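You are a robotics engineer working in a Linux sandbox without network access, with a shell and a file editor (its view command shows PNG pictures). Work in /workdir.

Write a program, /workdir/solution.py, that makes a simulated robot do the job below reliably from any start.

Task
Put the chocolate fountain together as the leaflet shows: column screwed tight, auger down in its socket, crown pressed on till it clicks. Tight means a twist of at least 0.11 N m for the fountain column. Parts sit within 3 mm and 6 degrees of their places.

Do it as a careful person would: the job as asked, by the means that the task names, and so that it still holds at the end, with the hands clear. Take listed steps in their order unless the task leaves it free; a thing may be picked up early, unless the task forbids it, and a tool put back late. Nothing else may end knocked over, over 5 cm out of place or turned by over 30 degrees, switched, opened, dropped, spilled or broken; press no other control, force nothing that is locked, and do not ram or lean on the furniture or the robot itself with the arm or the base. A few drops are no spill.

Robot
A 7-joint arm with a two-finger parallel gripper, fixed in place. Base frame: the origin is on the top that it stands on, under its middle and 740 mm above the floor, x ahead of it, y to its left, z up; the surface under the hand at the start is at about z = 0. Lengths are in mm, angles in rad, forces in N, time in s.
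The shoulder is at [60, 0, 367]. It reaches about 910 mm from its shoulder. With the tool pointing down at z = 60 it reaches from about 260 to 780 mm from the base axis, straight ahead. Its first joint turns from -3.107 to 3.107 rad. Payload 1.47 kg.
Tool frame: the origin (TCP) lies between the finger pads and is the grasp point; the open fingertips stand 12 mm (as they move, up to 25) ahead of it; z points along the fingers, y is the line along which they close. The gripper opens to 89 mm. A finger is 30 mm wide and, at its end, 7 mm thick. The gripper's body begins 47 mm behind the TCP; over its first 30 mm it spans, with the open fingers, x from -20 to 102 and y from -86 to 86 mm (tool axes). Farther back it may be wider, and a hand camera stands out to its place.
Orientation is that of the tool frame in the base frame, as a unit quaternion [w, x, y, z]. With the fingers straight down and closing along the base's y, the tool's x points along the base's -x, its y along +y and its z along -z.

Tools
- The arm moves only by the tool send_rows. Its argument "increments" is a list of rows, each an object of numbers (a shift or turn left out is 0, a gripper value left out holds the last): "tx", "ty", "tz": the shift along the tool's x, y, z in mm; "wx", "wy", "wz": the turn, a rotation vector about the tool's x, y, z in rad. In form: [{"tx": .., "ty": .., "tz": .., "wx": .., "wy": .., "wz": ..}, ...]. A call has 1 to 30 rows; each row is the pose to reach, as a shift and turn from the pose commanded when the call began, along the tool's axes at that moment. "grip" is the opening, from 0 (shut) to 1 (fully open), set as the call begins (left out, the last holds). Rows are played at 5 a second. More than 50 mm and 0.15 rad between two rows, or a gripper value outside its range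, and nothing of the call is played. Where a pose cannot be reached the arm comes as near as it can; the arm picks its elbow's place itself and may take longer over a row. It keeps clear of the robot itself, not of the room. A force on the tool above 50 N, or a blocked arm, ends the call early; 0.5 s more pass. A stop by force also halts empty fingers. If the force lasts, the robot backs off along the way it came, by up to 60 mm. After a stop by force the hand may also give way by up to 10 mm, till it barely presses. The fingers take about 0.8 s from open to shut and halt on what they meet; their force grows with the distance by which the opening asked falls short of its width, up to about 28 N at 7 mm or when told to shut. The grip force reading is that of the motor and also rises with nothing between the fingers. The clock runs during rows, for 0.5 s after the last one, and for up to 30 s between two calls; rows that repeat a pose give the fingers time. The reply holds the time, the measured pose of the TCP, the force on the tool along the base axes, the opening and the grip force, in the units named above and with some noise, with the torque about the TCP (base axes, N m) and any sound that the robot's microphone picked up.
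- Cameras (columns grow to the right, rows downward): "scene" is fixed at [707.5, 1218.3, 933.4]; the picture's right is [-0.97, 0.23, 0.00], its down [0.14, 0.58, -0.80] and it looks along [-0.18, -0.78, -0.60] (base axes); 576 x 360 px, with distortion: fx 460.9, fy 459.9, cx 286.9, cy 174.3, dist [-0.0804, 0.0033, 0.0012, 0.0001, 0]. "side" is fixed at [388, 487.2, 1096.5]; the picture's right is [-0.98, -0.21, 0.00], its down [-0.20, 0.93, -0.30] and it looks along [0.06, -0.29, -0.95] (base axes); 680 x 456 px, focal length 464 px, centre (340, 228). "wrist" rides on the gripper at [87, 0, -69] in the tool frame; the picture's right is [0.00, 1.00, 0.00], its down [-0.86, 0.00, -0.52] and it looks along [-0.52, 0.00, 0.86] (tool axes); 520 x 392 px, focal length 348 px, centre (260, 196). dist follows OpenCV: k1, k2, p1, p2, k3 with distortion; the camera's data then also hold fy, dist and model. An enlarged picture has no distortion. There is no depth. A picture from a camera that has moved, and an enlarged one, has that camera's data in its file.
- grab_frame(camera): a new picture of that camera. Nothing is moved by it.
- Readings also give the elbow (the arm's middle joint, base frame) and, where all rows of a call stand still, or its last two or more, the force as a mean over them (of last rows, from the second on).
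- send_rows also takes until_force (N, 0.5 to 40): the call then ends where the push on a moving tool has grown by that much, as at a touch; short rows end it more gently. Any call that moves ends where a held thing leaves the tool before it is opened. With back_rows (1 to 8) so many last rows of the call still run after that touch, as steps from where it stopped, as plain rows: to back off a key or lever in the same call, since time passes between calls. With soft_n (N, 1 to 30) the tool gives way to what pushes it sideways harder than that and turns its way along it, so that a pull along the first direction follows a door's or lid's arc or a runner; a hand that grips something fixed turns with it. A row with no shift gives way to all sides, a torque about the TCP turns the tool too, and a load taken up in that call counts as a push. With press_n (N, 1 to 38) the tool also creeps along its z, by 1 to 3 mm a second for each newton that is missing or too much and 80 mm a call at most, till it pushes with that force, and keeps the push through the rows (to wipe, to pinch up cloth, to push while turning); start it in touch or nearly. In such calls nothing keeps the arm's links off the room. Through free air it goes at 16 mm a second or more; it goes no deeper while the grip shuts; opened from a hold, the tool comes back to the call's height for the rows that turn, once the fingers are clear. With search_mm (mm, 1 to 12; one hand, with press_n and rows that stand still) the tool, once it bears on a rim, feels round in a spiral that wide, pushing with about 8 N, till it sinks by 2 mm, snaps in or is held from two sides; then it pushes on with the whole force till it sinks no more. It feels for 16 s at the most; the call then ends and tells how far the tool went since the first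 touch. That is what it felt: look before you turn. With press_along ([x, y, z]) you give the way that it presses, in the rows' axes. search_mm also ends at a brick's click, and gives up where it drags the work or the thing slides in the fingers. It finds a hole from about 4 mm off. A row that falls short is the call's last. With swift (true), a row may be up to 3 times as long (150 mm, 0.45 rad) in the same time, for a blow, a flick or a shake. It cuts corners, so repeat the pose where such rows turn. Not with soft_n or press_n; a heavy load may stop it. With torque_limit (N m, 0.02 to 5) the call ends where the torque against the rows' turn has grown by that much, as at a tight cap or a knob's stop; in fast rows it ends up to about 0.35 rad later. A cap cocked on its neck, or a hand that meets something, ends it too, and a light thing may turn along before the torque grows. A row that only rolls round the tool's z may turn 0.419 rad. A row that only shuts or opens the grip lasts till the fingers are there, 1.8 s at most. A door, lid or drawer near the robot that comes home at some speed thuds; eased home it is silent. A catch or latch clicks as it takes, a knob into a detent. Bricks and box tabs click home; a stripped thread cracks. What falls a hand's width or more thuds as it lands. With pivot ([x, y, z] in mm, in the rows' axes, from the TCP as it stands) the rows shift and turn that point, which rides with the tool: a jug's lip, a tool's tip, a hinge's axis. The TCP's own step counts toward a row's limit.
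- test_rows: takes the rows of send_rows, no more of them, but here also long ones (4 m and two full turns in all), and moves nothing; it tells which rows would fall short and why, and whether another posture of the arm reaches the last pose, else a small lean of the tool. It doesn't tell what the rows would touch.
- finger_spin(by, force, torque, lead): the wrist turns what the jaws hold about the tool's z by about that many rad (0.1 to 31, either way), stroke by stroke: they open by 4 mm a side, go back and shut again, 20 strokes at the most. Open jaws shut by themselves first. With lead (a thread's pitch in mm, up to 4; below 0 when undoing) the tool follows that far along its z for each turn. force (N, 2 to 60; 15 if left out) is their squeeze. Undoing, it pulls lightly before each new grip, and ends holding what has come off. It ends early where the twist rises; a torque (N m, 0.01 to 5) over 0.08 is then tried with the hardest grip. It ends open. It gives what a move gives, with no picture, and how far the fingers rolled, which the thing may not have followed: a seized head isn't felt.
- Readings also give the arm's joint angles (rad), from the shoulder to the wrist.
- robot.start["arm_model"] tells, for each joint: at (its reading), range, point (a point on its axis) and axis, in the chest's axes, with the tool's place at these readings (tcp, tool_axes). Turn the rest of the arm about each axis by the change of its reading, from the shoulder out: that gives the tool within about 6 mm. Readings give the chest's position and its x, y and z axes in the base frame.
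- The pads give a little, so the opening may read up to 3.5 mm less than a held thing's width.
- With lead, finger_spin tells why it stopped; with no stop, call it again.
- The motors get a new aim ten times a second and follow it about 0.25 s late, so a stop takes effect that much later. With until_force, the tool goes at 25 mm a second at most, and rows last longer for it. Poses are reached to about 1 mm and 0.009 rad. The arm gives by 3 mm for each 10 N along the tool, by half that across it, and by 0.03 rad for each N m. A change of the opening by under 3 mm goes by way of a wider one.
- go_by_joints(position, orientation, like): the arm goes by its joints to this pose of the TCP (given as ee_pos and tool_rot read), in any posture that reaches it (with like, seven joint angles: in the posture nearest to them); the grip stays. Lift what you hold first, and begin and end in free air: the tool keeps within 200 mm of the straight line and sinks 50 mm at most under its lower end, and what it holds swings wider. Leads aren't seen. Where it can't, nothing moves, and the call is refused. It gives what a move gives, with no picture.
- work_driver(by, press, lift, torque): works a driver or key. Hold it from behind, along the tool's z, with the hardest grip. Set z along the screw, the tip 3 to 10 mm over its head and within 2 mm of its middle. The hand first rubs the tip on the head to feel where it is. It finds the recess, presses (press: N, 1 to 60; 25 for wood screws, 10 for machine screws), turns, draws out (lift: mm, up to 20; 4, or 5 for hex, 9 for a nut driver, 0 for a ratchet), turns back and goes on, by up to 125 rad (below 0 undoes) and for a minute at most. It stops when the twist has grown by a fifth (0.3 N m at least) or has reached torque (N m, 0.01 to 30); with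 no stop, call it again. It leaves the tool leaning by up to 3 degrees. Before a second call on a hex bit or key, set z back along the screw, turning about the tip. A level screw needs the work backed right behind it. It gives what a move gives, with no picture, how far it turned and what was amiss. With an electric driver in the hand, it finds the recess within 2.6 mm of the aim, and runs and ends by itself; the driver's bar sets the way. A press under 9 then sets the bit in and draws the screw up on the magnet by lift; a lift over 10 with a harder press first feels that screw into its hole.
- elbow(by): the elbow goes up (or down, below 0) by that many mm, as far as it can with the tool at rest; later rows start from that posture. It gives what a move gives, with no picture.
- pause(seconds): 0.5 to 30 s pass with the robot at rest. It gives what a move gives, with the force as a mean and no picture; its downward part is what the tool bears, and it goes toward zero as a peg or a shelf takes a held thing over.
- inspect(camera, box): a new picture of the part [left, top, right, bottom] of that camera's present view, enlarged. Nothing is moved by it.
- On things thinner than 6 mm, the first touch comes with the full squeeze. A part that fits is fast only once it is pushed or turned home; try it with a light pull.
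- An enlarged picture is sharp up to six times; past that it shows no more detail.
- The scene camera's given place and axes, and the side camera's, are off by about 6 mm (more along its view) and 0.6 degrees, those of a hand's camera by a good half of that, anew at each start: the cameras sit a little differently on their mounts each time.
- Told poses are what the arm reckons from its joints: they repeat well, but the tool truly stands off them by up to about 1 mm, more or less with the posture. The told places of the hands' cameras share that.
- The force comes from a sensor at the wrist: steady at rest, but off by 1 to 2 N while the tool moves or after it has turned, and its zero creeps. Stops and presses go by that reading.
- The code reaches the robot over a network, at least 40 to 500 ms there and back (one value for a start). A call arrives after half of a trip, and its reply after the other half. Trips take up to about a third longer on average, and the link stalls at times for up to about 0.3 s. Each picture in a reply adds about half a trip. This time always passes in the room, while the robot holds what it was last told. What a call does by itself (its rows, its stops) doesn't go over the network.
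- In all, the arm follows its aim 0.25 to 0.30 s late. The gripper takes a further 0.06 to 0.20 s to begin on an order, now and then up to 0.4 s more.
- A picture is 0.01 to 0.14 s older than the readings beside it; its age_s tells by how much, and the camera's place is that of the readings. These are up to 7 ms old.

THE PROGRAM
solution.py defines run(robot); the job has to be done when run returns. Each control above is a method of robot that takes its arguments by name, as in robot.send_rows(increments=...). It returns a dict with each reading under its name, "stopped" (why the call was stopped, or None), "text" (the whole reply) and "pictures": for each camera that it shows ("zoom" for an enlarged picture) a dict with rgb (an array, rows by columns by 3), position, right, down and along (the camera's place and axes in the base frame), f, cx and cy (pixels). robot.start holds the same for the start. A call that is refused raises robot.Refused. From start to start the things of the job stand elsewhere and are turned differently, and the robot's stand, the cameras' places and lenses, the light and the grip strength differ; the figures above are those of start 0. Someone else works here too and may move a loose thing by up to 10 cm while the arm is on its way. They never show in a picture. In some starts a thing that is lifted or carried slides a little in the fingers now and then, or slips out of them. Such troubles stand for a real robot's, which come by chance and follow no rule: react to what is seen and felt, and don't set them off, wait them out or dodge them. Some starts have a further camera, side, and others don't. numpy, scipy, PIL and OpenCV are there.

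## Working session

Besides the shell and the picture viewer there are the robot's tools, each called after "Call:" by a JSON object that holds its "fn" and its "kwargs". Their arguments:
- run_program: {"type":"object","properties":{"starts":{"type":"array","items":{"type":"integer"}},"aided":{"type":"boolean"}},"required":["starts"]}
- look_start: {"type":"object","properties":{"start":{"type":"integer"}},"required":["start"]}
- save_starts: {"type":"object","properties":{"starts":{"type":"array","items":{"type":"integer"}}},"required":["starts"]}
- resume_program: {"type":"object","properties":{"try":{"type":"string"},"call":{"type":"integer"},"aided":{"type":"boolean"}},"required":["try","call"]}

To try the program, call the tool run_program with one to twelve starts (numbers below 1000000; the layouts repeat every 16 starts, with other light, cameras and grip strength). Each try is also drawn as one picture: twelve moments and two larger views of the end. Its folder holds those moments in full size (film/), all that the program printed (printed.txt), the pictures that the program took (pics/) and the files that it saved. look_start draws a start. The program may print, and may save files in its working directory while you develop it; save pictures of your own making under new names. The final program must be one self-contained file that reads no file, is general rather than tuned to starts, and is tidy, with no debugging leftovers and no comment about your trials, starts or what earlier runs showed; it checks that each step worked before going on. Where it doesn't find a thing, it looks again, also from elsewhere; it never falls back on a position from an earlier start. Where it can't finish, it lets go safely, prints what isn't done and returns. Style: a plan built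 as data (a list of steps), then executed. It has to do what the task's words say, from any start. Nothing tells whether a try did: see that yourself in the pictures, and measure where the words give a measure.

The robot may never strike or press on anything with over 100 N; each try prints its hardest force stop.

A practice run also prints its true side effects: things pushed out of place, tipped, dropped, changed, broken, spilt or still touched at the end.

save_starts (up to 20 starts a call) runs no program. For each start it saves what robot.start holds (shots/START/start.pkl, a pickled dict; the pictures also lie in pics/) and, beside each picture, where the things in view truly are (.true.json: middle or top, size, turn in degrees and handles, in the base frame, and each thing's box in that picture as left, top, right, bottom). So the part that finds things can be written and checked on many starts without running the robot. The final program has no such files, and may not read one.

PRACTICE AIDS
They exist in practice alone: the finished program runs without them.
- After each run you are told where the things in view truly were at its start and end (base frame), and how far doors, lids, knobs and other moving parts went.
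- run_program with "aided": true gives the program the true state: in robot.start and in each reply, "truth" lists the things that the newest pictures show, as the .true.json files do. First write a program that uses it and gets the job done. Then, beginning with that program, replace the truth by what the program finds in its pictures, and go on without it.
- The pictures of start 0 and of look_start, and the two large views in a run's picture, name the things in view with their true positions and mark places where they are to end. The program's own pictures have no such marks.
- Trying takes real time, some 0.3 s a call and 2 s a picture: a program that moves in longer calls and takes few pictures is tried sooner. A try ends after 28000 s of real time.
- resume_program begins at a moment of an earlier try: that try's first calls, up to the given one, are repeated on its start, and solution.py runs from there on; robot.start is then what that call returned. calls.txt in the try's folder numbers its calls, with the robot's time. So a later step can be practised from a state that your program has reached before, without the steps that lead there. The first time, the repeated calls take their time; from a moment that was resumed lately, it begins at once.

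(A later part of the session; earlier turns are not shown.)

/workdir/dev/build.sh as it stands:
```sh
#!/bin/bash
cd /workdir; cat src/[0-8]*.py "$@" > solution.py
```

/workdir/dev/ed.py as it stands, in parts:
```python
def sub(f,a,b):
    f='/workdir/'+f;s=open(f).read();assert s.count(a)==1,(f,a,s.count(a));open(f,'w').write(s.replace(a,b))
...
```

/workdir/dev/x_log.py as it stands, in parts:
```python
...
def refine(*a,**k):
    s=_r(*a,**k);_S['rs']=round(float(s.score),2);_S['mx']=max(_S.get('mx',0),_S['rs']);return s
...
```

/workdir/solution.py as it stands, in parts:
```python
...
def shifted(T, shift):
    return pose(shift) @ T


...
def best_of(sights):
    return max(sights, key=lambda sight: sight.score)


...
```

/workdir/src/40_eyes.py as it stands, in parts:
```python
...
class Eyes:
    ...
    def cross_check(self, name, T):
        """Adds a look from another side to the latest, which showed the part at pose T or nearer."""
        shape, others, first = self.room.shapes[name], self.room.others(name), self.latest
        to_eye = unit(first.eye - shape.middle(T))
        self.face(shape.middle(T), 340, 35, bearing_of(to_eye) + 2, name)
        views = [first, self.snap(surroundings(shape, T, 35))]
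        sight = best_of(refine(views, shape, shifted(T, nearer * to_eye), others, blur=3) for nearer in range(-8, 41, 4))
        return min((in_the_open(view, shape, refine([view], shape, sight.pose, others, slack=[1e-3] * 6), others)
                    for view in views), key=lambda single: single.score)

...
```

```bash
cd /workdir && cat src/00_head.py src/30_arm.py
```

```text
"""Puts the chocolate fountain together in the leaflet's order.

The parts are found by matching the edges of their shapes to the hand camera's pictures.
The job is the list PLAN at the end of the file. Lengths are in mm, angles in rad unless
named as degrees, and a pose is a 4 x 4 matrix in the robot's base frame.
"""
from collections import namedtuple
from contextlib import suppress
from functools import cache
from itertools import permutations, product

import cv2
import numpy as np
from numpy.lib.stride_tricks import sliding_window_view
from numpy.linalg import inv, norm
from scipy.ndimage import grey_closing
from scipy.optimize import least_squares
from scipy.spatial.transform import Rotation

X, Y, Z = np.eye(3)


class Trouble(Exception):
    """A step did not go as meant."""


class BadHold(Trouble):
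    """The held part had better be put down."""


class NoWay(Trouble):
    """The arm cannot get there."""


# ---------------------------------------------------------------- geometry

def unit(v):
    return v / (norm(v, axis=-1, keepdims=True) + 1e-12)


def pose(shift=(0, 0, 0), turn=(0, 0, 0)):
    T = np.eye(4)
    T[:3, :3] = cv2.Rodrigues(np.array(turn, float))[0]
    T[:3, 3] = shift
    return T


def frame(origin, z, x=None):
    """The pose at origin with that z axis, and its x axis as near to x as may be."""
    z = unit(np.asarray(z, float))
    if x is None:
        x = X if abs(z[0]) < 0.9 else Y
    y = unit(np.cross(z, x))
    T = np.eye(4)
    T[:3] = np.c_[np.cross(y, z), y, z, origin]
    return T


def carry(T, points):
    return np.asarray(points, float) @ T[:3, :3].T + T[:3, 3]


def local(T, points):
    return (np.asarray(points, float) - T[:3, 3]) @ T[:3, :3]


def on_axis(T, height):
    return T[:3, 3] + height * T[:3, 2]


def shifted(T, shift):
    return pose(shift) @ T


def turned(T, turn, about):
    return pose(about, turn) @ pose(-np.asarray(about)) @ T


def turn_of(T):
    return Rotation.from_matrix(T[..., :3, :3]).as_rotvec()


def heading(angle):
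    return np.array([np.cos(angle), np.sin(angle), 0.0])


def bearing_of(v):
    return np.arctan2(v[1], v[0])


def degrees_between(a, b):
    return float(np.degrees(np.arccos(np.clip(unit(a) @ unit(b), -1, 1))))


def corners(xs, ys, zs):
    return np.array(list(product(xs, ys, zs)), float)


def around(count):
    return np.arange(count) * 2 * np.pi / count


# ---------------------------------------------------------------- the arm and the room

FULL_GAP = 89.0
WRIST_BALL = (0, 0, -250, 75)
STAND = (-125, -133, -50), (143, 218, 102)


def fingers_shape(gap):
    """The edges of the fingertips that the hand camera sees against the room, in the tool frame."""
    tip, y = tip_reach(gap) - 0.5, gap / 2 + 0.4
    one = np.array([[(-12, y, tip), (12, y, tip)], [(-15.5, y, tip - 4), (-15.5, y, tip - 28)],
                    [(15.5, y + 6.7, tip - 3), (15.5, y + 6.7, tip - 15)], [(14.5, y + 1, tip), (14.5, y + 5.7, tip)]])
    return drawing(np.r_[one, one * [1, -1, 1]], 30, 2)


def finger_balls(gap):
    tip, y = tip_reach(gap), gap / 2
    one = [(x, y + 3.2, tip - back, 3.2) for x in (-12.5, -4, 4, 12.5) for back in (3.5, 14, 30)]
    one += [(x, y + 7, tip - back, 5) for x in (-4, 4) for back in (15, 30)]
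    return np.r_[one, np.array(one) * [1, -1, 1, 1]]


def palm_balls(gap):
    """Balls (x, y, z, radius) that fill the hand behind its fingers, camera included."""
    tip, y = tip_reach(gap), gap / 2
    one = [(-6, y + 10, tip - 48, 8), (6, y + 10, tip - 48, 8), (0, y + 26, tip - 62, 11),
           (0, 40 + 0.8 * y, -45 - y / 2, 12), (0, 20, -88, 30), (0, 10, -125, 35), (-45, 5, -93, 15),
           (-45, 5, -110, 15), (93, 8, -82, 17), (62, 3, -103, 11)]
    one += [(x, side, -60, 14) for x in (-10, 10) for side in (6, 21, 36)] + [(24, 4, -52, 6), (24, 14, -52, 6)]
    return np.r_[one, np.array(one) * [1, -1, 1, 1]]


def part_balls(shape, T):
    outline = np.concatenate([np.linspace(a, b, int(norm(b - a) / 20) + 1, endpoint=False)
                              for a, b in zip(shape.hull, shape.hull[1:])] + [shape.hull[-1:]])
    points = carry(T, [r * heading(angle) + h * Z for r, h in outline for angle in around(6 + int(r / 6))])
    return np.c_[points, np.full(len(points), 2.0)]


def box_distance(points, low, high):
    beyond = np.maximum(low - points, points - high)
    return norm(np.maximum(beyond, 0), axis=-1) + np.minimum(beyond.max(-1), 0)


class Room:
    """What the arm has to keep clear of. The bench and its shelf are laid out from the red board."""

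    def __init__(self, board):
        self.board = board
        self.leaflet = None
        self.shapes, self.parts, self.built = dict(SHAPES), {}, ['base']
        self.unknown_below = 280.0

    def ground(self, points):
        return BOARD_TOP * np.all(np.abs(local(self.board, points)[..., :2]) < BOARD_HALF, axis=-1)

    def others(self, *names):
        return [(self.shapes[name], T) for name, T in self.parts.items() if name not in names]

    def seat(self, name):
        return self.parts['base'] @ pose(PARTS[name].seat * Z)

    def build(self, name):
        """Counts the part as one with the base from now on."""
        self.parts.pop(name, None)
        self.built.append(name)
        self.shapes['base'] = assembled(self.built)

    def taken(self, point, name):
        """Whether that point is off the bench, or something other than the named part stands there."""
        if np.any(np.abs(local(self.board, point)[:2]) > TABLE_HALF) or self.leaflet_distance(point) < 0:
            return True
        return any(shape.distance(T, point) < 3 or norm(shape.middle(T) - point) < 30
                   for shape, T in self.others(name, 'holder'))

    def spots(self, cell):
        """A grid over the bare bench within the arm's reach."""
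        grid = carry(self.board, corners(*[np.arange(cell / 2 - half, half, cell) for half in TABLE_HALF], [0]))
        free = np.minimum(box_distance(grid + 20 * Z, *STAND), self.leaflet_distance(grid + 30 * Z))
        return grid[(free > -20) & (norm(grid, axis=1) < 1000)]

    def leaflet_distance(self, points, open_sides=False):
        """The leaflet's stand is a wedge, of which only the sheet, the foot and a narrower prop are solid."""
        if self.leaflet is None:
            return np.full(np.shape(points)[:-1], np.inf)
        p = local(self.leaflet, points)
        box = box_distance(p, (-LEAFLET_HALF_WIDTH, 0, 0), (LEAFLET_HALF_WIDTH, LEAFLET_DEPTH, LEAFLET_HEIGHT))
        sheet = p @ unit(np.array([0, -LEAFLET_HEIGHT, LEAFLET_LEAN]))
        hollow = np.min([-sheet - 6, p[..., 2] - 4, np.abs(p[..., 0]) - LEAFLET_PROP], axis=0)
        return np.max([box, sheet, hollow] if open_sides else [box, sheet], axis=0) - 2

    def distance(self, points, skip=(), ground=True):
        b = local(self.board, points)
        board = box_distance(b, (*-BOARD_HALF, 0), (*BOARD_HALF, BOARD_TOP))
        shelf = np.hypot(np.maximum(170 - b[..., 1], 0), np.maximum(515 - b[..., 2], 0))
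        posts = np.hypot(np.abs(b[..., 0]) - 585, b[..., 1] - 385) - 40
        stand = box_distance(points, *STAND)
        pole = norm(points[..., :2] - (-85, 160), axis=-1) - 30
        gaps = [450 - b[..., 1], shelf, posts, stand, pole, self.leaflet_distance(points, open_sides=True)]
        if ground:
            gaps += [points[..., 2] - self.unknown_below, board]
        gaps = np.min(gaps, axis=0)
        low = points[..., 2] < 400
        for shape, T in self.others(*skip):
            gaps[low] = np.minimum(gaps[low], shape.distance(T, points[low]))
        return gaps


class Kinematics:
    """The arm's model; every method takes many postures at once."""

    ROLLS = [0, 2, 4, 6]

    def __init__(self, start):
        model, chest = start['arm_model'], np.array(start['chest position'])
        self.at, self.limits = np.array(model['at']), np.array(model['range']).T
        self.points, self.axes = chest + model['point'], unit(np.array(model['axis']))
        self.tool = frame(chest + model['tcp'], self.axes[6], model['tool_axes'][0])
        self.cross = np.array([np.cross(np.eye(3), axis) for axis in self.axes])
        p, a = self.points, self.axes
        balls = [(2, p[1] + share * (p[2] - p[1]), 72) for share in (0.35, 0.7)] + [(2, p[3], 85)]
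        balls += [(4, p[4] - back * a[4], 62) for back in (300, 230, 160)]
        balls += [(4, p[4] - back * a[4] + side * a[5], 52) for back, side in ((140, -50), (70, -62), (0, -50), (0, 5))]
        balls += [(5, p[6] - back * a[6], 42) for back in (15, 55, 95)]
        self.ball_links, self.ball_centres, self.ball_radii = map(np.array, zip(*balls))

    def links(self, q):
        change = (np.atleast_2d(q) - self.at)[..., None, None]
        T = np.zeros((len(change), 7, 4, 4))
        T[..., :3, :3] = np.eye(3) + np.sin(change) * self.cross + (1 - np.cos(change)) * (self.cross @ self.cross)
        T[..., :3, 3] = self.points - (T[..., :3, :3] @ self.points[..., None])[..., 0]
        T[..., 3, 3] = 1
        for joint in range(1, 7):
            T[:, joint] = T[:, joint - 1] @ T[:, joint]
        return T

    def tcp(self, q):
        return self.links(q)[:, 6] @ self.tool

    def seeds(self, targets):
        """Plain elbow-up postures that face the targets."""
        wrist = targets[:, :3, 3] - 250 * targets[:, :3, 2] - self.points[0]
        q = np.tile([0.0, 0.2, 0, 1.9, 0, 1.0, 0], (len(targets), 1))
        q[:, 0] = np.arctan2(wrist[:, 1], wrist[:, 0])
        R = self.tcp(q)[:, :3, :3].transpose(0, 2, 1) @ targets[:, :3, :3]
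        q[:, 6] = np.arctan2(R[:, 1, 0] - R[:, 0, 1], R[:, 0, 0] + R[:, 1, 1])
        return q

    def solve(self, targets, q=None):
        """Postures for the targets, and which of them arrive. Given postures are carried on from."""
        fresh = q is None
        q = self.seeds(targets) if fresh else np.array(q)
        rounds = 30 if fresh else 9
        low, high = self.limits
        for i in range(rounds):
            links = self.links(q)
            tcp = links[:, 6] @ self.tool
            miss = np.c_[(targets[:, :3, 3] - tcp[:, :3, 3]) / 300, turn_of(targets @ inv(tcp))]
            axes = (links[..., :3, :3] @ self.axes[..., None])[..., 0]
            points = (links[..., :3, :3] @ self.points[..., None])[..., 0] + links[..., :3, 3]
            Jt = np.concatenate([np.cross(axes, tcp[:, None, :3, 3] - points) / 300, axes], 2)
            J = Jt.transpose(0, 2, 1)
            wish = np.zeros_like(q)
            if fresh and i < rounds - 5:
                wish = 0.8 * (np.clip(q, low + 0.5, high - 0.5) - q) - q * [0, 0, 0.12, 0, 0.04, 0, 0]
            rest = miss[..., None] - J @ wish[..., None]
            step = wish + (Jt @ np.linalg.solve(J @ Jt + 2e-3 * np.eye(6), rest))[..., 0]
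            q += step / np.maximum(1, np.abs(step).max(1, keepdims=True) / 0.4)
            if fresh:
                q[:, self.ROLLS] = (q[:, self.ROLLS] + np.pi) % (2 * np.pi) - np.pi
        nimble = np.linalg.eigvalsh(J @ Jt)[:, 0] > 0.07 ** 2
        return q, nimble & (norm(miss, axis=1) < 4e-3) & self.within_limits(q)

    def within_limits(self, q):
        return np.all((q > self.limits[0] + 0.06) & (q < self.limits[1] - 0.06), axis=1)

    def strain(self, q):
        """How awkward the postures are."""
        low, high = self.limits
        return (2 * np.abs(np.clip(q, low + 0.5, high - 0.5) - q).sum(1) + 0.3 * np.abs(q[:, 2])
                + 0.2 * np.abs(q[:, 4]) + 2 * np.maximum(1.0 - q[:, 3], 0))

    def clearance(self, q, room, hand, skip=()):
        """The least gap between the room and the arm with the balls hand at its tool."""
        links = self.links(q)
        own, tcp = links[:, self.ball_links], links[:, 6] @ self.tool
        arm = (own[..., :3, :3] @ self.ball_centres[..., None])[..., 0] + own[..., :3, 3]
        tool = hand[:, :3] @ tcp[:, :3, :3].transpose(0, 2, 1) + tcp[:, None, :3, 3]
        centres, radii = np.concatenate([arm, tool], 1), np.r_[self.ball_radii + 8, hand[:, 3]]
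        gaps = (room.distance(centres, skip) - radii).min(1)
        outer, outer_radii = centres[:, 6:], radii[6:]
        trunk = norm(outer - np.clip(outer, self.points[0] - 300 * Z, self.points[0]), axis=2) - 85
        upper_arm = (norm(outer[:, :, None] - arm[:, None, :2], axis=3)).min(2) - 60
        return np.minimum(gaps, (np.minimum(trunk, upper_arm) - outer_radii).min(1))


Route = namedtuple('Route', 'cost index joints')


class Arm:
    """Moves the robot, and keeps its latest readings and what it holds."""

    def __init__(self, robot):
        self.robot, self.reading = robot, robot.start
        self.model = Kinematics(robot.start)
        self.room = None
        self.held, self.grip, self.in_hand = None, None, None
        self.clicked, self.knocks = False, 0
        self.chance, self.variety = np.random.default_rng(0), 0

    def call(self, control, **arguments):
        try:
            reply = getattr(self.robot, control)(**arguments)
        except self.robot.Refused as refusal:
            raise Trouble(f'{control} was refused: {refusal}') from None
        if 'ee_pos' in reply:
            self.reading = reply
        self.clicked |= any(sound in str(reply.get('heard')) for sound in ('snap', 'click'))
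        self.knocks += any(cause in str(reply.get('stopped')) for cause in ('passed its limit', 'blocked'))
        return reply

    @property
    def tcp(self):
        w, x, y, z = self.reading['tool_rot']
        return pose(self.reading['ee_pos'], Rotation.from_quat([x, y, z, w]).as_rotvec())

    @property
    def part(self):
        """The pose of the held part."""
        return self.tcp @ self.in_hand

    @property
    def joints(self):
        return np.array(self.reading['joint angles'])

    @property
    def gap(self):
        return self.reading['finger_gap']

    def hand_balls(self):
        balls = [finger_balls(self.gap), palm_balls(self.gap)]
        if self.held:
            balls.append(part_balls(SHAPES[self.held], self.in_hand))
        return np.concatenate(balls)

    def set_gap(self, gap, rows=2):
        return self.call('send_rows', increments=[{'tz': 0.0}] * rows, grip=float(np.clip(gap / FULL_GAP, 0, 1)))

    def line(self, target, step=20.0, **options):
        """Goes straight to the pose. Tells whether the move ran to its end."""
        change = inv(self.tcp) @ target
        shift, turn = change[:3, 3], turn_of(change)
        count = int(max(norm(shift) / step, norm(turn) / 0.08)) + 1
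        if count > 30:
            return all(self.line(T, step, **options) for T in (self.tcp @ pose(shift / 2, turn / 2), target))
        rows = [dict(zip(('tx', 'ty', 'tz', 'wx', 'wy', 'wz'), (np.r_[shift, turn] * (i + 1) / count).tolist()))
                for i in range(count)]
        return not self.call('send_rows', increments=rows, **options)['stopped']

    def settle(self, target, within=0.25):
        """Goes to a pose in free air and takes out what is left over."""
        for _ in range(3):
            change = inv(self.tcp) @ target
            if norm(change[:3, 3]) < within and norm(turn_of(change)) < within / 80:
                break
            if not self.line(target):
                raise Trouble(f'the arm was stopped: {self.reading["stopped"]}')

    def routes(self, paths, hand, margin, costs=0.0, skip=(), here=False):
        """Ranks those paths (rows of tool poses) that the arm can follow with margin to spare.

        here: the arm keeps its present posture, else it may take up any at a path's beginning.
        """
        paths = np.asarray(paths)
        if not len(paths):
            return []
        index = np.arange(len(paths))
        first, ok = self.model.solve(paths[:, 0], np.tile(self.joints, (len(paths), 1)) if here else None)
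        q, gaps, strain = first, np.zeros(paths.shape[:2]), np.zeros(len(paths))
        for key in range(paths.shape[1]):
            if key:
                q, ok = self.model.solve(paths[index, key], q)
            if ok.any():
                index, q = index[ok], q[ok]
                gaps[index, key] = self.model.clearance(q, self.room, hand, skip)
                strain[index] = np.maximum(strain[index], self.model.strain(q))
                ok = gaps[index, key] > margin
            if not ok.any():
                return []
            index, q = index[ok], q[ok]
        tightness = 5 / np.clip(gaps - margin + 4, 4, 40)
        costs = costs + strain + tightness.max(1) + tightness.mean(1) + 0.04 * np.abs(first - self.joints).max(1)
        costs += self.variety * self.chance.random(len(paths))
        return [Route(costs[i], i, first[i]) for i in index[np.argsort(costs[index])]]

    def back_out(self):
        """If the arm is close to something, goes straight to where it has more room."""
        hand, tcp = self.hand_balls(), self.tcp
        now = self.model.clearance(self.joints, self.room, hand)[0]
        if now > 20:
            return
        front = -self.room.board[:3, 1]
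        ways = unit(np.array([Z, -tcp[:3, 2], front, front + 0.4 * Z, Z - unit(tcp[:3, 3] * [1, 1, 0])]))
        q, open_way, gaps = np.tile(self.joints, (len(ways), 1)), np.ones(len(ways), bool), now
        best = now + 3, None
        for far in np.arange(15, 200, 15):
            targets = np.array([shifted(tcp, far * way) for way in ways])
            q, ok = self.model.solve(targets, q)
            before, gaps = gaps, self.model.clearance(q, self.room, hand)
            open_way &= ok & (gaps > np.minimum(np.maximum(now, before) - 2, 10))
            worth = np.where(open_way, np.minimum(gaps, 35) - 0.03 * far, -np.inf)
            if worth.max() > best[0]:
                best = worth.max(), targets[worth.argmax()]
        if best[1] is not None:
            self.line(best[1], step=10)

    def rise(self, far):
        """Goes straight up by that much, or as far as there is room."""
        hand, q, top = self.hand_balls(), self.joints[None], None
        margin = min(self.model.clearance(q, self.room, hand)[0] - 3, 30)
        for up in np.arange(20, far, 20):
            T = shifted(self.tcp, up * Z)
            q, ok = self.model.solve(T[None], q)
            if not ok[0] or self.model.clearance(q, self.room, hand)[0] < margin:
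                break
            top = T
        if top is not None and not self.line(top):
            raise Trouble(f'the arm was stopped: {self.reading["stopped"]}')

    def way_to(self, goal):
        """Postures that lead to the goal through free air, by up to two stops, or None. A load goes a short way."""
        ends, hand = np.array([self.joints, goal]), self.hand_balls()
        poses, end_gaps = self.model.tcp(ends), self.model.clearance(ends, self.room, hand)

        def fit(q):
            tcp = self.model.tcp(q)
            from_ends = norm(tcp[:, None, :3, 3] - poses[:, :3, 3], axis=2)
            needed = np.minimum(25, (end_gaps - 3 + 0.15 * np.maximum(from_ends - 50, 0)).min(1))
            good = self.model.within_limits(q) & (self.model.clearance(q, self.room, hand) > needed)
            if self.held:
                tilts, end_tilts = (np.arccos(np.clip((T @ self.in_hand)[:, 2, 2], -1, 1)) for T in (tcp, poses))
                good &= tilts < end_tilts.max() + 0.6
            return good

        @cache
        def free(a, b):
            return fit(np.linspace(nodes[a], nodes[b], int(np.abs(nodes[a] - nodes[b]).max() / 0.035) + 4)[1:]).all()

        shifts = [up * Z - forward * self.room.board[:3, 1] for up, forward in product((50, 130, 240), (0, 120))]
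        raised = np.array([shifted(T, shift) for T in poses for shift in shifts])
        stops = self.model.solve(raised, np.repeat(ends, len(shifts), axis=0))[0]
        scatter = self.chance.normal([0, -0.2, 0, 0, 0, 0, 0], [0.3, 0.35, 0.15, 0.35, 0.3, 0.35, 0.4], (900, 7))
        share, spread = self.chance.random((2, 900, 1))
        stops = np.r_[stops, ends[0] + share * (ends[1] - ends[0]) + (0.2 + spread) * scatter]
        nodes = np.r_[ends, stops[fit(stops)][:110]]
        length = np.abs((nodes[:, None] - nodes) * [1, 1.5, 1, 1, 0.6, 0.6, 0.4]).max(2) + 0.3
        if self.held:
            places = self.model.tcp(nodes)[:, :3, 3]
            length += norm((places[:, None] - places) / [200, 200, 100], axis=2)
        chains = [(0, *stops, 1) for count in range(3) for stops in permutations(range(2, len(nodes)), count)]
        for chain in sorted(chains, key=lambda chain: length[chain[:-1], chain[1:]].sum()):
            if free(*chain[-2:]) and all(map(free, chain, chain[1:])):
                return nodes[list(chain[1:])]
        return None

    def travel(self, routes):
        """Goes to the beginning of the best route to which there is a way, and gives its index."""
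        self.back_out()
        for route in routes[:8]:
            way = self.way_to(route.joints)
            if way is not None and all(self.swing(q) for q in way):
                return route.index
        raise NoWay('there is no free way for the arm')

    def swing(self, goal):
        """Goes by the joints, in pieces short enough for the arm to take the direct way."""
        q = np.linspace(self.joints, goal, 13)
        poses = self.model.tcp(q)
        p = poses[:, :3, 3]
        if norm(p - np.linspace(p[0], p[-1], 13), axis=1).max() > 130 or p[:, 2].min() < min(p[0, 2], p[-1, 2]) - 30:
            return self.swing(q[6]) and self.swing(goal)
        x, y, z, w = Rotation.from_matrix(poses[-1, :3, :3]).as_quat().tolist()
        try:
            reply = self.call('go_by_joints', position=p[-1].tolist(), orientation=[w, x, y, z], like=goal.tolist())
        except Trouble:
            return np.abs(goal - q[0]).max() > 0.4 and self.swing(q[6]) and self.swing(goal)
        if reply['stopped']:
            raise Trouble(f'the arm was stopped: {reply["stopped"]}')
        return True
```

```bash
cd /workdir/dev && python - <<'E'
from ed import *
sub('src/40_eyes.py',"""        sight = best_of(refine(views, shape, shifted(T, nearer * to_eye), others, blur=3) for nearer in range(-8, 41, 4))
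""","""        guesses = [shifted(T, nearer * to_eye) for nearer in range(-8, 41, 4)]
        sight = best_of(refine(views, shape, guess, others, blur=3) for guess in guesses)
""")
E
cd /workdir; awk 'length>120 {print FILENAME": "FNR}' src/*.py; dev/build.sh; python -m pyflakes solution.py 2>&1 | head; python -c "import solution"; cat src/25_search.py; dev/build.sh dev/x_log.py dev/x_exp3.py
```

```text
python3.13: No module named pyflakes
# ---------------------------------------------------------------- searching whole pictures

SEARCH_CELL = 80
ON_THE_BENCH = (30, 30, 0.1, 1e-3, 1e-3, 0.05)


def find_board(views):
    """The red board's rough pose, with its y axis pointing away from the robot, or None."""
    cell = 10.0
    xs, ys = np.arange(-400, 1400, cell), np.arange(-1100, 1100, cell)
    grid = np.dstack([*np.meshgrid(xs, ys), np.full((len(ys), len(xs)), BOARD_TOP)])
    red = np.zeros(grid.shape[:2], np.float32)
    for view in views:
        redness = np.log(cv2.blur(view.rgb, (3, 3)) + 8.0).astype(np.float32) @ np.float32([1, -2, 1])
        mask = np.clip((redness - np.median(redness) - 0.3) / 0.25, 0, 1)
        red = np.maximum(red, cv2.remap(mask, view.project(grid).astype(np.float32), None, cv2.INTER_LINEAR))
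    offsets = np.dstack(np.meshgrid(*[np.arange(-45, 46) * cell] * 2))
    best = Sight(0.3, None)
    for angle in np.radians(np.arange(0, 180, 1.5)):
        beyond = (np.abs(offsets @ pose(turn=angle * Z)[:2, :2]) - BOARD_HALF).max(2)
        inside = np.clip(0.5 - beyond / cell, 0, 1)
        border = np.clip(5.5 - beyond / cell, 0, 1) - inside
        kernel = inside / inside.sum() - 0.5 * border / border.sum()
        _, score, _, (column, row) = cv2.minMaxLoc(cv2.filter2D(red, -1, kernel, borderType=cv2.BORDER_CONSTANT))
        if score > best.score:
            best = Sight(score, pose((xs[column], ys[row], 0), angle * Z))
    if best.pose is not None and local(best.pose, np.zeros(3))[1] > 0:
        return best.pose @ pose(turn=np.pi * Z)
    return best.pose


def find_leaflet(views, board):
    """The pose of the leaflet that stands behind the board, or None."""
    shape, best = SHAPES['leaflet'], Sight(0.0, None)
    for x in range(-420, 421, 60):
        T = board @ pose((x, 180, 0))
        view = max(views, key=lambda view: view.shows(view.project(carry(T, shape.fins))).sum())
        guesses = [T @ pose(turn=angle * Z) for angle in np.radians(np.arange(-6, 7))]
        T = match(view, shape, guesses, 45, keep=2, slack=ON_THE_BENCH, blur=3).pose
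        T = refine(views, shape, T, slack=ON_THE_BENCH, blur=3).pose
        traces = [Trace(view, shape, T, 3) for view in views]
        beyond_chance = sum(trace.support(T) - 0.22 * trace.weights.sum() for trace in traces)
        if beyond_chance > best.score:
            best = Sight(beyond_chance, T)
    return best.pose


def find_name_plate(view, room):
    """The base's pose, turned to suit its dark name plate. The score is the share of the plate that shows."""
    base, width = room.parts['base'], 61
    belt = carry(base, [[(79.2 - 0.19 * h) * heading(angle) + h * Z for angle in around(360)]
                        for h in range(20, 33, 2)])
    seen = view.shows(view.project(belt)).all(0)
    for shape, T in room.others():
        seen &= ~shape.hides(local(T, belt[-1]), local(T, view.eye))
    seen &= (unit(belt[0] - base[:3, 3]) * unit((view.eye - belt[0]) * [1, 1, 0])).sum(1) > 0.2
    if not seen.any():
        return Sight(0.0, base)
    grey = np.log(cv2.blur(view.rgb.mean(2), (3, 3)) + 10)
    light = cv2.remap(grey, view.project(belt).astype(np.float32), None, cv2.INTER_LINEAR).mean(0)
    bare = grey_closing(np.where(seen, light, light[seen].max()), width + 10, mode='wrap')
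    dark = seen * np.clip((bare - light - 0.55) / 0.25, -1, 1)
    scores = sum(np.roll(dark, step - width // 2) for step in range(width)) / width
    return Sight(scores.max(), base @ pose(turn=np.radians(scores.argmax() + 90) * Z))


def lying_rod(shape, T):
    return abs(T[2, 2]) < 0.5 and shape.height > 100


def likely_tilts(name, T):
    """By how many degrees the part may be tipped from a rough pose T; a lying rod also end for end."""
    tilts = PARTS[name].tilts
    return tilts + tuple(180 - tilt for tilt in tilts if lying_rod(SHAPES[name], T))


def attitudes(shape, T, tilts, fineness=1.0):
    """The pose T with the shape's axis tipped every way by these degrees."""
    step = 7.0 / fineness / shape.reach
    spins = around(int(shape.spin_period * shape.radius * fineness / 7) + 1) * shape.spin_period / (2 * np.pi)
    return [turned(T @ pose(turn=spin * Z), tilt * T[:3, :3] @ heading(way), shape.middle(T))
            for tilt in np.radians(tilts) for way in around(int(2 * np.pi * np.sin(tilt) / step) + 1)
            for spin in spins]


def polished(view, shape, sight, tilts, others):
    """Tries poses round a fit, also nearer and farther, for as long as that betters it."""
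    to_eye = unit(view.eye - shape.middle(sight.pose))
    better = best_of(match(view, shape, attitudes(shape, shifted(sight.pose, nearer * to_eye), tilts), 25, others,
                           slack=(30, 30, 5, 0.5, 0.5, 0.5)) for nearer in (-8, 0, 8))
    return polished(view, shape, better, tilts, others) if better.score > sight.score + 0.015 else sight


def in_the_open(view, shape, sight, others):
    """The sight, marked down if most of the shape is hidden, since a few edges may fit by chance."""
    _, pixels, _, weights = view.outline(shape, sight.pose, 3, others)
    share = weights @ view.shows(pixels) / view.outline(shape, sight.pose, 3)[3].sum()
    return Sight(sight.score * min(1.0, share / 0.65), sight.pose)


def resting(shape, T, floor):
    """The pose T, raised or lowered till the shape touches that height."""
    r, h = shape.hull.T
    return shifted(T, (floor - np.min(T[2, 3] + h * T[2, 2] - r * norm(T[:2, 2]))) * Z)


def unexplained(view, factor, room, name, top):
    """A reduced view that shows the bench up to that height, less the known things but the named one."""
    view = view.reduced(factor)
    view.tint, before = 1.5, view.free
    view.free = np.ones_like(before)
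    bench = carry(room.board, corners(*np.linspace(20 - TABLE_HALF, TABLE_HALF - 20, 12).T, (0, top)))
    view.cover(bench[local(view.camera, bench)[:, 2] > 50])
    view.free = before * (1 - view.free)
    for shape, T in room.others(name):
        view.cover(part_balls(shape, T)[:, :3])
    view.cover(corners(*np.transpose(STAND)))
    if room.leaflet is not None:
        view.cover(carry(room.leaflet, SHAPES['leaflet'].fins.reshape(-1, 3)))
    for edge in SHAPES['board'].fins:
        view.cover(carry(room.board, (edge[:, None] + corners((-4, 4), (-4, 4), (-BOARD_TOP, 0))).reshape(-1, 3)))
    return view


def search(views, name, tilts, spots, room):
    """Where around the spots the part may rest at one of the tilts, the likeliest places first."""
    shape, found = room.shapes[name], []
    rough = SHAPES['lying auger'] if name == 'auger' and min(tilts) else shape
    turns = attitudes(rough, pose(), tilts, 0.7 if rough is shape else 1.5)
    top = 2 * shape.middle(resting(shape, turns[0], 0))[2]
    fine, coarse = ([unexplained(view, factor, room, name, top * (top > 60)) for view in views]
                    for factor in (1, 1 + (shape.reach > 80 and rough is shape)))
    for spot in spots:
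        probes = spot + corners(*[(-SEARCH_CELL, 0, SEARCH_CELL)] * 2, (0, top))
        shown = [view.shows(view.project(probes)).mean() - degrees_between(view.eye - spot, Z) / 200 for view in views]
        for index in [i for i in np.argsort(shown)[-2:] if shown[i] > max(max(shown) - 0.25, 0)]:
            view = coarse[index]
            for T in turns:
                T = resting(shape, shifted(T, spot), room.ground(spot))
                middle = shape.middle(T)
                span = int(0.65 * SEARCH_CELL / view.pixel_size(middle)) + 1
                _, score, _, at = cv2.minMaxLoc(view.slide(rough, T, span))
                T = shifted(T, view.at_height(view.project(middle) + at - span, middle[2]) - middle)
                found.append((score, T, index))
    found.sort(key=lambda item: -item[0])
    places, sights, apart = [], [], max(15, shape.reach / 2.5)
    for _, T, index in found:
        middle = shape.middle(T)
        if len(sights) < 12 and all(norm(middle - place) > apart for place in places) and not room.taken(middle, name):
            places.append(middle)
            slack = (30, 30, 2, 0.2, 0.2, 0.5)
            T = match(fine[index], shape, attitudes(shape, T, likely_tilts(name, T)), apart, keep=2, slack=slack).pose
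            score, T = refine(fine, shape, T, blur=3, slack=slack)
            shown = sum(view.shows(view.outline(shape, T, 5)[1]).mean() for view in fine)
            sights.append(Sight(score * min(shown, 1) ** 0.5, T))
    return sorted(sights, key=lambda sight: -sight.score)


def search_bowl(view, name, spot, room):
    """The part's likeliest poses round that spot of the base's bowl, where it may lie at any tilt."""
    shape, others = SHAPES[name], room.others(name)
    for other, T in room.others(name, 'base'):
        view.cover(part_balls(other, T)[:, :3])
    for pixel in view.outline(room.shapes['base'], room.parts['base'], 1)[1].round().astype(int):
        cv2.circle(view.free, pixel, 3, 0, cv2.FILLED)
    rough = SHAPES['lying auger'] if name == 'auger' else shape
    sights = []
    for least in range(0, 180, 20):
        turns = attitudes(rough, pose(), (least + 3, least + 10, least + 17), 0.8 if rough is shape else 1.2)
        guesses = [resting(shape, shifted(T, spot - shape.middle(T)), spot[2]) for T in turns]
        T = match(view, rough, guesses, 60, others, level=False, slack=(30, 30, 5, 0.5, 0.5, 0.5)).pose
        sights.append(in_the_open(view, shape, polished(view, shape, Sight(0.0, T), (0, 180), others), others))
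    return [sight.pose for sight in sights if sight.score > 0.75 * best_of(sights).score]
```

Call:
{"fn": "run_program", "kwargs": {"starts": [160,164,165,171], "aided": true}}

```text
start 160: the program ran to its end; ended at 2848 s after 1367 calls; force stops 0; side effects: fountain medium was dropped, not set down; fountain large was dropped, not set down; fountain small was dropped, not set down; picture: runs/045_start160/film.png
truly, at the start (base frame, mm): fountain base middle [445.0, 120.0, 58.0], turned -135.0 degrees; fountain auger middle [633.0, 166.0, 110.0], turned -135.0 degrees; large fountain tier middle [653.0, 402.0, 28.0], turned -40.0 degrees; medium fountain tier middle [542.0, -22.0, 25.0], turned 135.0 degrees; small fountain tier middle [219.0, 75.0, 22.0], turned 138.0 degrees; auger guide middle [244.0, -108.0, 26.0], turned -91.0 degrees; fountain column middle [332.0, -136.0, 93.0], turned 27.0 degrees; fountain crown middle [458.0, 320.0, 20.0], turned -69.0 degrees
truly, at the end (base frame, mm): fountain base middle [445.0, 120.0, 58.0], turned -135.0 degrees; fountain auger middle [445.0, 121.0, 170.0], turned 168.0 degrees; large fountain tier middle [446.0, 120.0, 136.0], turned -93.0 degrees; medium fountain tier middle [446.0, 121.0, 170.0], turned -163.0 degrees; small fountain tier middle [391.0, 97.0, 100.0], turned 122.0 degrees; auger guide middle [244.0, -108.0, 26.0], turned -91.0 degrees; fountain column middle [445.0, 120.0, 159.0], turned 76.0 degrees; fountain crown middle [458.0, 320.0, 20.0], turned -68.0 degrees
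dropped [('fountain column', [489.0, 99.0, 113.0], 81)]
Trying to set the column on the base: the column is nowhere to be seen.
dropped [('fountain auger', [466.0, 69.0, 107.0], 76)]
dropped [('large fountain tier', [322.0, 100.0, 39.0], 145)]
Trying to put on the large tier: the large tier does not show where it should be held.
dropped [('medium fountain tier', [391.0, 108.0, 128.0], 66)]
Trying to put on the medium tier: the medium tier is nowhere to be seen.
dropped [('small fountain tier', [391.0, 97.0, 100.0], 125)]
Trying to put on the small tier: the small tier is nowhere to be seen.
Trying to put on the small tier: there is no free way for the arm.
Trying to put on the small tier: the small tier is nowhere to be seen.
Trying to put on the small tier: the small tier is nowhere to be seen.
Trying to put on the small tier: the small tier is nowhere to be seen.
Trying to put on the small tier: there is no free way for the arm.
FAILED put on the small tier

start 164: the program ran to its end; ended at 2342 s after 1132 calls; force stops 0; side effects: fountain small was dropped, not set down; fountain large was dropped, not set down; fountain medium was dropped, not set down; picture: runs/045_start164/film.png
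truly, at the start (base frame, mm): fountain base middle [400.0, -230.0, 58.0], turned 180.0 degrees; fountain auger middle [565.0, -330.0, 110.0], turned 180.0 degrees; large fountain tier middle [704.0, -184.0, 28.0], turned -146.0 degrees; medium fountain tier middle [202.0, -339.0, 26.0], turned 95.0 degrees; small fountain tier middle [59.0, -349.0, 24.0], turned 112.0 degrees; auger guide middle [169.0, -239.0, 26.0], turned -96.0 degrees; fountain column middle [454.0, -374.0, 93.0], turned 159.0 degrees; fountain crown middle [239.0, -145.0, 25.0], turned -118.0 degrees; red work board middle [400.0, -255.0, 20.0], turned 180.0 degrees
truly, at the end (base frame, mm): fountain base middle [400.0, -230.0, 58.0], turned 180.0 degrees; fountain auger middle [400.0, -230.0, 170.0], turned 167.0 degrees; large fountain tier middle [400.0, -230.0, 136.0], turned 62.0 degrees; medium fountain tier middle [400.0, -230.0, 170.0], turned 67.0 degrees; small fountain tier middle [349.0, -196.0, 100.0], turned -46.0 degrees; auger guide middle [168.0, -236.0, 26.0], turned -96.0 degrees; fountain column middle [400.0, -230.0, 159.0], turned -171.0 degrees; fountain crown middle [239.0, -145.0, 25.0], turned -118.0 degrees
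dropped [('fountain auger', [214.0, -277.0, 21.0], 90)]
dropped [('large fountain tier', [342.0, -193.0, 166.0], 53)]
dropped [('medium fountain tier', [343.0, -194.0, 151.0], 41)]
dropped [('small fountain tier', [349.0, -196.0, 100.0], 130)]
Trying to put on the small tier: the small tier is nowhere to be seen.
Trying to put on the small tier: the small tier is nowhere to be seen.
Trying to put on the small tier: the small tier is nowhere to be seen.
Trying to put on the small tier: the small tier is nowhere to be seen.
Trying to put on the small tier: the small tier is nowhere to be seen.
Trying to put on the small tier: the small tier is nowhere to be seen.
FAILED put on the small tier

start 165: the program ran to its end; ended at 1909 s after 973 calls; force stops 0; side effects: none; picture: runs/045_start165/film.png
truly, at the start (base frame, mm): fountain base middle [350.0, 280.0, 58.0], turned 0.0 degrees; fountain auger middle [185.0, 380.0, 110.0], turned 0.0 degrees; large fountain tier middle [78.0, 378.0, 28.0], turned 157.0 degrees; medium fountain tier middle [641.0, 471.0, 22.0], turned -71.0 degrees; small fountain tier middle [672.0, 297.0, 24.0], turned -98.0 degrees; auger guide middle [394.0, 494.0, 16.0], turned -136.0 degrees; fountain column middle [529.0, 438.0, 93.0], turned 105.0 degrees; fountain crown middle [314.0, 128.0, 15.0], turned 2.0 degrees; red work board middle [350.0, 305.0, 20.0], turned 0.0 degrees
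truly, at the end (base frame, mm): fountain base middle [350.0, 280.0, 58.0], turned 0.0 degrees; fountain auger middle [350.0, 280.0, 170.0], turned 180.0 degrees; large fountain tier middle [350.0, 280.0, 136.0], turned 112.0 degrees; medium fountain tier middle [126.0, 108.0, 16.0], turned 104.0 degrees; small fountain tier middle [672.0, 297.0, 24.0], turned -98.0 degrees; auger guide middle [394.0, 494.0, 16.0], turned -136.0 degrees; fountain column middle [350.0, 280.0, 159.0], turned 26.0 degrees; fountain crown middle [314.0, 128.0, 15.0], turned 2.0 degrees
dropped [('fountain column', [397.0, 280.0, 113.0], 81)]
dropped [('fountain auger', [214.0, 347.0, 21.0], 90)]
drop large tier the large tier is no longer where it was seen
dropped [('medium fountain tier', [126.0, 108.0, 16.0], 180)]
Trying to put on the medium tier: the medium tier is nowhere to be seen.
Trying to put on the medium tier: the medium tier is nowhere to be seen.
Trying to put on the medium tier: the medium tier is nowhere to be seen.
Trying to put on the medium tier: the medium tier is nowhere to be seen.
Trying to put on the medium tier: the medium tier is nowhere to be seen.
Trying to put on the medium tier: the medium tier is nowhere to be seen.
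FAILED put on the medium tier

start 171: the program ran to its end; ended at 2497 s after 1170 calls; force stops 0; side effects: fountain medium was dropped, not set down; fountain large was dropped, not set down; fountain small was dropped, not set down; picture: runs/045_start171/film.png
truly, at the start (base frame, mm): fountain base middle [438.0, -283.0, 58.0], turned 179.0 degrees; fountain auger middle [601.0, -386.0, 110.0], turned 179.0 degrees; large fountain tier middle [724.0, -329.0, 28.0], turned 99.0 degrees; medium fountain tier middle [117.0, -451.0, 22.0], turned -180.0 degrees; small fountain tier middle [276.0, -130.0, 19.0], turned 81.0 degrees; auger guide middle [154.0, -227.0, 26.0], turned 179.0 degrees; fountain column middle [259.0, -320.0, 93.0], turned 85.0 degrees; fountain crown middle [670.0, -191.0, 25.0], turned 152.0 degrees; red work board middle [438.0, -307.0, 20.0], turned 179.0 degrees
truly, at the end (base frame, mm): fountain base middle [438.0, -283.0, 58.0], turned 179.0 degrees; fountain auger middle [438.0, -282.0, 170.0], turned 178.0 degrees; large fountain tier middle [439.0, -282.0, 136.0], turned -51.0 degrees; medium fountain tier middle [438.0, -283.0, 170.0], turned 134.0 degrees; small fountain tier middle [384.0, -251.0, 100.0], turned 50.0 degrees; auger guide middle [154.0, -227.0, 26.0], turned 179.0 degrees; fountain column middle [438.0, -283.0, 159.0], turned 83.0 degrees; fountain crown middle [670.0, -191.0, 25.0], turned 152.0 degrees
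dropped [('fountain auger', [397.0, -254.0, 176.0], 0)]
dropped [('large fountain tier', [333.0, -224.0, 35.0], 161)]
Trying to put on the large tier: the large tier does not show where it should be held.
Trying to put on the large tier: the large tier is no longer where it was seen.
dropped [('medium fountain tier', [222.0, -144.0, 24.0], 155)]
Trying to put on the medium tier: the medium tier has to be put down and gripped anew.
dropped [('small fountain tier', [384.0, -251.0, 100.0], 135)]
Trying to put on the small tier: the small tier is nowhere to be seen.
Trying to put on the small tier: the small tier is nowhere to be seen.
Trying to put on the small tier: the small tier is nowhere to be seen.
Trying to put on the small tier: the small tier is nowhere to be seen.
Trying to put on the small tier: the small tier is nowhere to be seen.
Trying to put on the small tier: the small tier is nowhere to be seen.
FAILED put on the small tier
```

```bash
cd /workdir/runs; for d in 045_*; do echo $d; grep -E "cross#|DROPPED" -A1 $d/log.txt | grep -E "cross#|DROPPED|confirmed" | cut -c1-110 | head -24; done; grep -l Traceback 045_*/log.txt
```

```text
045_start160
 138.1 DROPPED column call 70
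 663.2 DROPPED auger call 303
1011.4 DROPPED large tier call 460
1047.4  cross#121 large tier 0.31 [320.9  98.8  40.1] ax[32.6  1. ] t145.4 yaw-0
1101.0  cross#130 large tier 0.43 [320.7  98.7  40. ] ax[32.5  0.9] t145.4 yaw-0
1101.0   confirmed large tier
1314.0 DROPPED medium tier call 633
1449.3  cross#169 medium tier 0.33 [390.6 107.  127.4] ax[-51.2 -11.4] t66.3 yaw-30
1518.5  cross#181 medium tier 0.07 [669.7 166.2  36.3] ax[-33.6  33.7] t123.9 yaw16
1536.5  cross#183 medium tier 0.10 [404.8 114.8  29.3] ax[31.8  4. ] t34.0 yaw66
1675.5  cross#202 medium tier 0.52 [390.7 107.3 127.1] ax[-51.2 -11.5] t66.4 yaw-16
1675.5   confirmed medium tier
1796.9 DROPPED small tier call 881
2108.9  cross#261 small tier 0.41 [392.1  96.  102.1] ax[-42.7 -18.6] t125.6 yaw-120
2108.9   confirmed small tier
2289.7  cross#286 small tier 0.12 [ 439.7 -343.4   44.2] ax[ 40.4 -39.7] t81.6 yaw38
2302.2  cross#288 small tier 0.15 [ 276.5 -464.    24.4] ax[-38.6  40.3] t103.2 yaw30
2330.9  cross#292 small tier 0.15 [389.8  99.8 103.6] ax[-42.7 -18.2] t126.0 yaw-120
2344.2  cross#295 small tier 0.03 [231.9 205.6  65.9] ax[-35.4  35.6] t61.2 yaw22
2501.7  cross#319 small tier 0.33 [389.4  99.3  96.8] ax[-43.3 -18. ] t125.1 yaw-120
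2731.7  cross#346 small tier 0.39 [390.   96.5  97.8] ax[-43.1 -18.5] t125.0 yaw-120
2844.4  cross#362 small tier 0.42 [391.9  95.1 105.5] ax[-42.5 -18.2] t126.2 yaw-121
2844.4   confirmed small tier
045_start164
 326.4 DROPPED auger call 155
 552.4 DROPPED large tier call 271
 707.9  cross#81 large tier 0.50 [ 340.7 -191.3  167.5] ax[-34.7  29.7] t52.9 yaw16
 707.9   confirmed large tier
 846.4 DROPPED medium tier call 419
 933.8  cross#109 medium tier 0.05 [ 442.6 -549.    48.3] ax[ 0.3 52.3] t114.1 yaw0
1111.6 DROPPED small tier call 562
1449.9  cross#174 small tier 0.34 [ 347.6 -193.7   99.1] ax[-39.7  19.4] t129.5 yaw11
1710.6  cross#209 small tier 0.07 [ 492.1 -524.6   48.2] ax[32.5  1.6] t34.7 yaw-3
1759.8  cross#215 small tier 0.03 [348.9   4.7  58.9] ax[-0.2 53.1] t68.0 yaw1
2133.7  cross#263 small tier 0.16 [ 529.5 -590.1  -10.6] ax[47.7  2.1] t56.5 yaw-2
2330.1  cross#291 small tier 0.14 [ 515.8 -601.3   10.8] ax[49.5  2.2] t59.8 yaw-7
045_start165
 126.0 DROPPED column call 68
 495.4 DROPPED auger call 246
 796.4 DROPPED medium tier call 418
 867.6  cross#111 medium tier 0.12 [127.4 107.5  14.7] ax[-0.1 -0.2] t179.8 yaw0
 955.2  cross#124 medium tier 0.23 [126.2 107.6  16.7] ax[-0.9 -0.4] t179.0 yaw-0
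1041.0  cross#140 medium tier 0.03 [534.2 655.1  40.8] ax[-0.1 49. ] t58.7 yaw1
1098.8  cross#147 medium tier 0.01 [349.3 278.4 131.5] ax[ 14.1 -10.2] t17.7 yaw0
1160.8  cross#158 medium tier 0.28 [126.6 107.8  15.9] ax[ 0.2 -0.3] t179.6 yaw2
1233.4  cross#170 medium tier 0.25 [126.8 108.   16.1] ax[-0.  -0.1] t179.9 yaw0
1347.5  cross#187 medium tier 0.04 [314.1 643.7  48.5] ax[  0.1 -46.6] t125.6 yaw-1
1613.1  cross#231 medium tier 0.31 [126.2 107.5  15. ] ax[-0.1 -0.1] t179.8 yaw0
1626.2  cross#233 medium tier 0.09 [127.  106.6  14.8] ax[-0.  -0.1] t179.9 yaw-0
1723.9  cross#247 medium tier 0.06 [296.1 608.6  54.1] ax[  0.1 -36.4] t140.6 yaw-1
045_start171
 341.2 DROPPED auger call 151
 364.7  cross#39 auger 0.24 [ 396.9 -253.5  107.3] ax[-0.1  0. ] t0.1 yaw17
 685.6 DROPPED large tier call 296
 730.5  cross#76 large tier 0.46 [ 332.3 -222.9   35.9] ax[18.7 -2.5] t160.8 yaw1
 730.5   confirmed large tier
 992.3 DROPPED medium tier call 458
1031.7  cross#108 medium tier 0.37 [ 213.7 -133.3   50.3] ax[-13.8  19.6] t24.7 yaw0
1044.3  cross#110 medium tier 0.45 [ 221.  -144.4   22.6] ax[ 13.8 -19.7] t155.1 yaw2
1044.3   confirmed medium tier
1263.8 DROPPED small tier call 603
1779.9  cross#205 small tier 0.07 [ 219.9 -655.2   38.5] ax[  0.1 -47.9] t56.8 yaw3
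2088.6  cross#246 small tier 0.10 [ 513.6 -628.7   54.1] ax[51.3 -0.2] t63.5 yaw4
2112.7  cross#249 small tier 0.03 [ -91.8 -545.9   57.5] ax[47.3  0. ] t124.4 yaw-0
2121.8  cross#251 small tier 0.35 [ 505.3 -614.7    6.3] ax[-48.4   0. ] t122.4 yaw0
2300.2  cross#277 small tier 0.04 [ 623.  -411.7   43.7] ax[ -0.7 -49.6] t60.0 yaw-5
2475.0  cross#304 small tier 0.11 [ 508.4 -652.5    1.3] ax[50.9 -0.3] t62.6 yaw5
2491.9  cross#306 small tier 0.29 [ 499.7 -530.2   13.9] ax[-48.   -0.1] t123.1 yaw1
```

View /workdir/runs/045_start164/film.png

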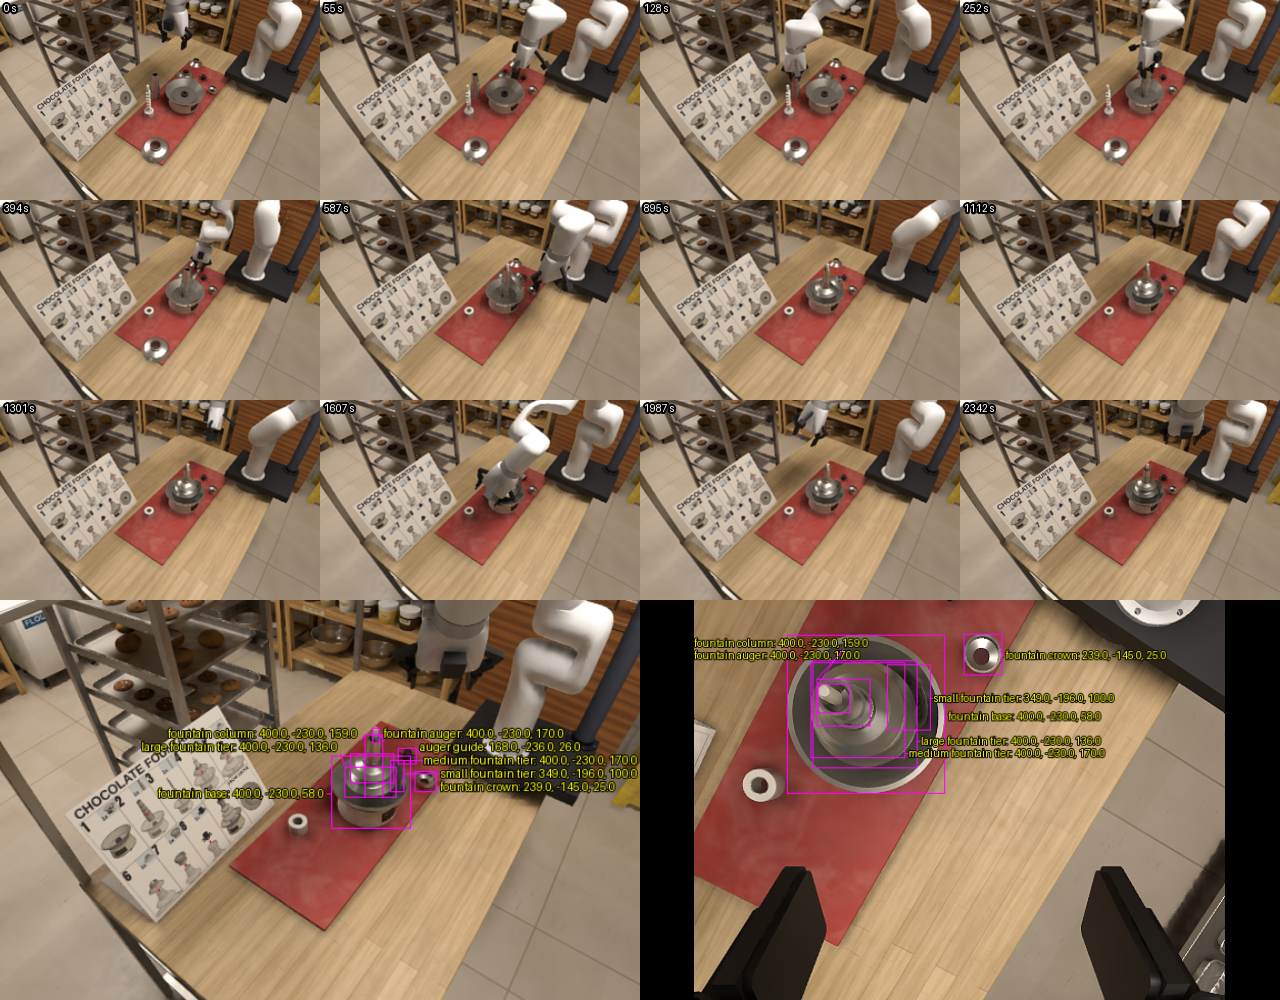

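```bash
cd /workdir; cp -r src dev/src_045; dev/build.sh dev/x_log.py; tail -3 solution.py
```

```text
    _S['arm']=job.arm;_log('==',step.words,'call',_S.get('calls',0))
    try: return _co(job,step)
    except Exception: _log(traceback.format_exc());raise
```

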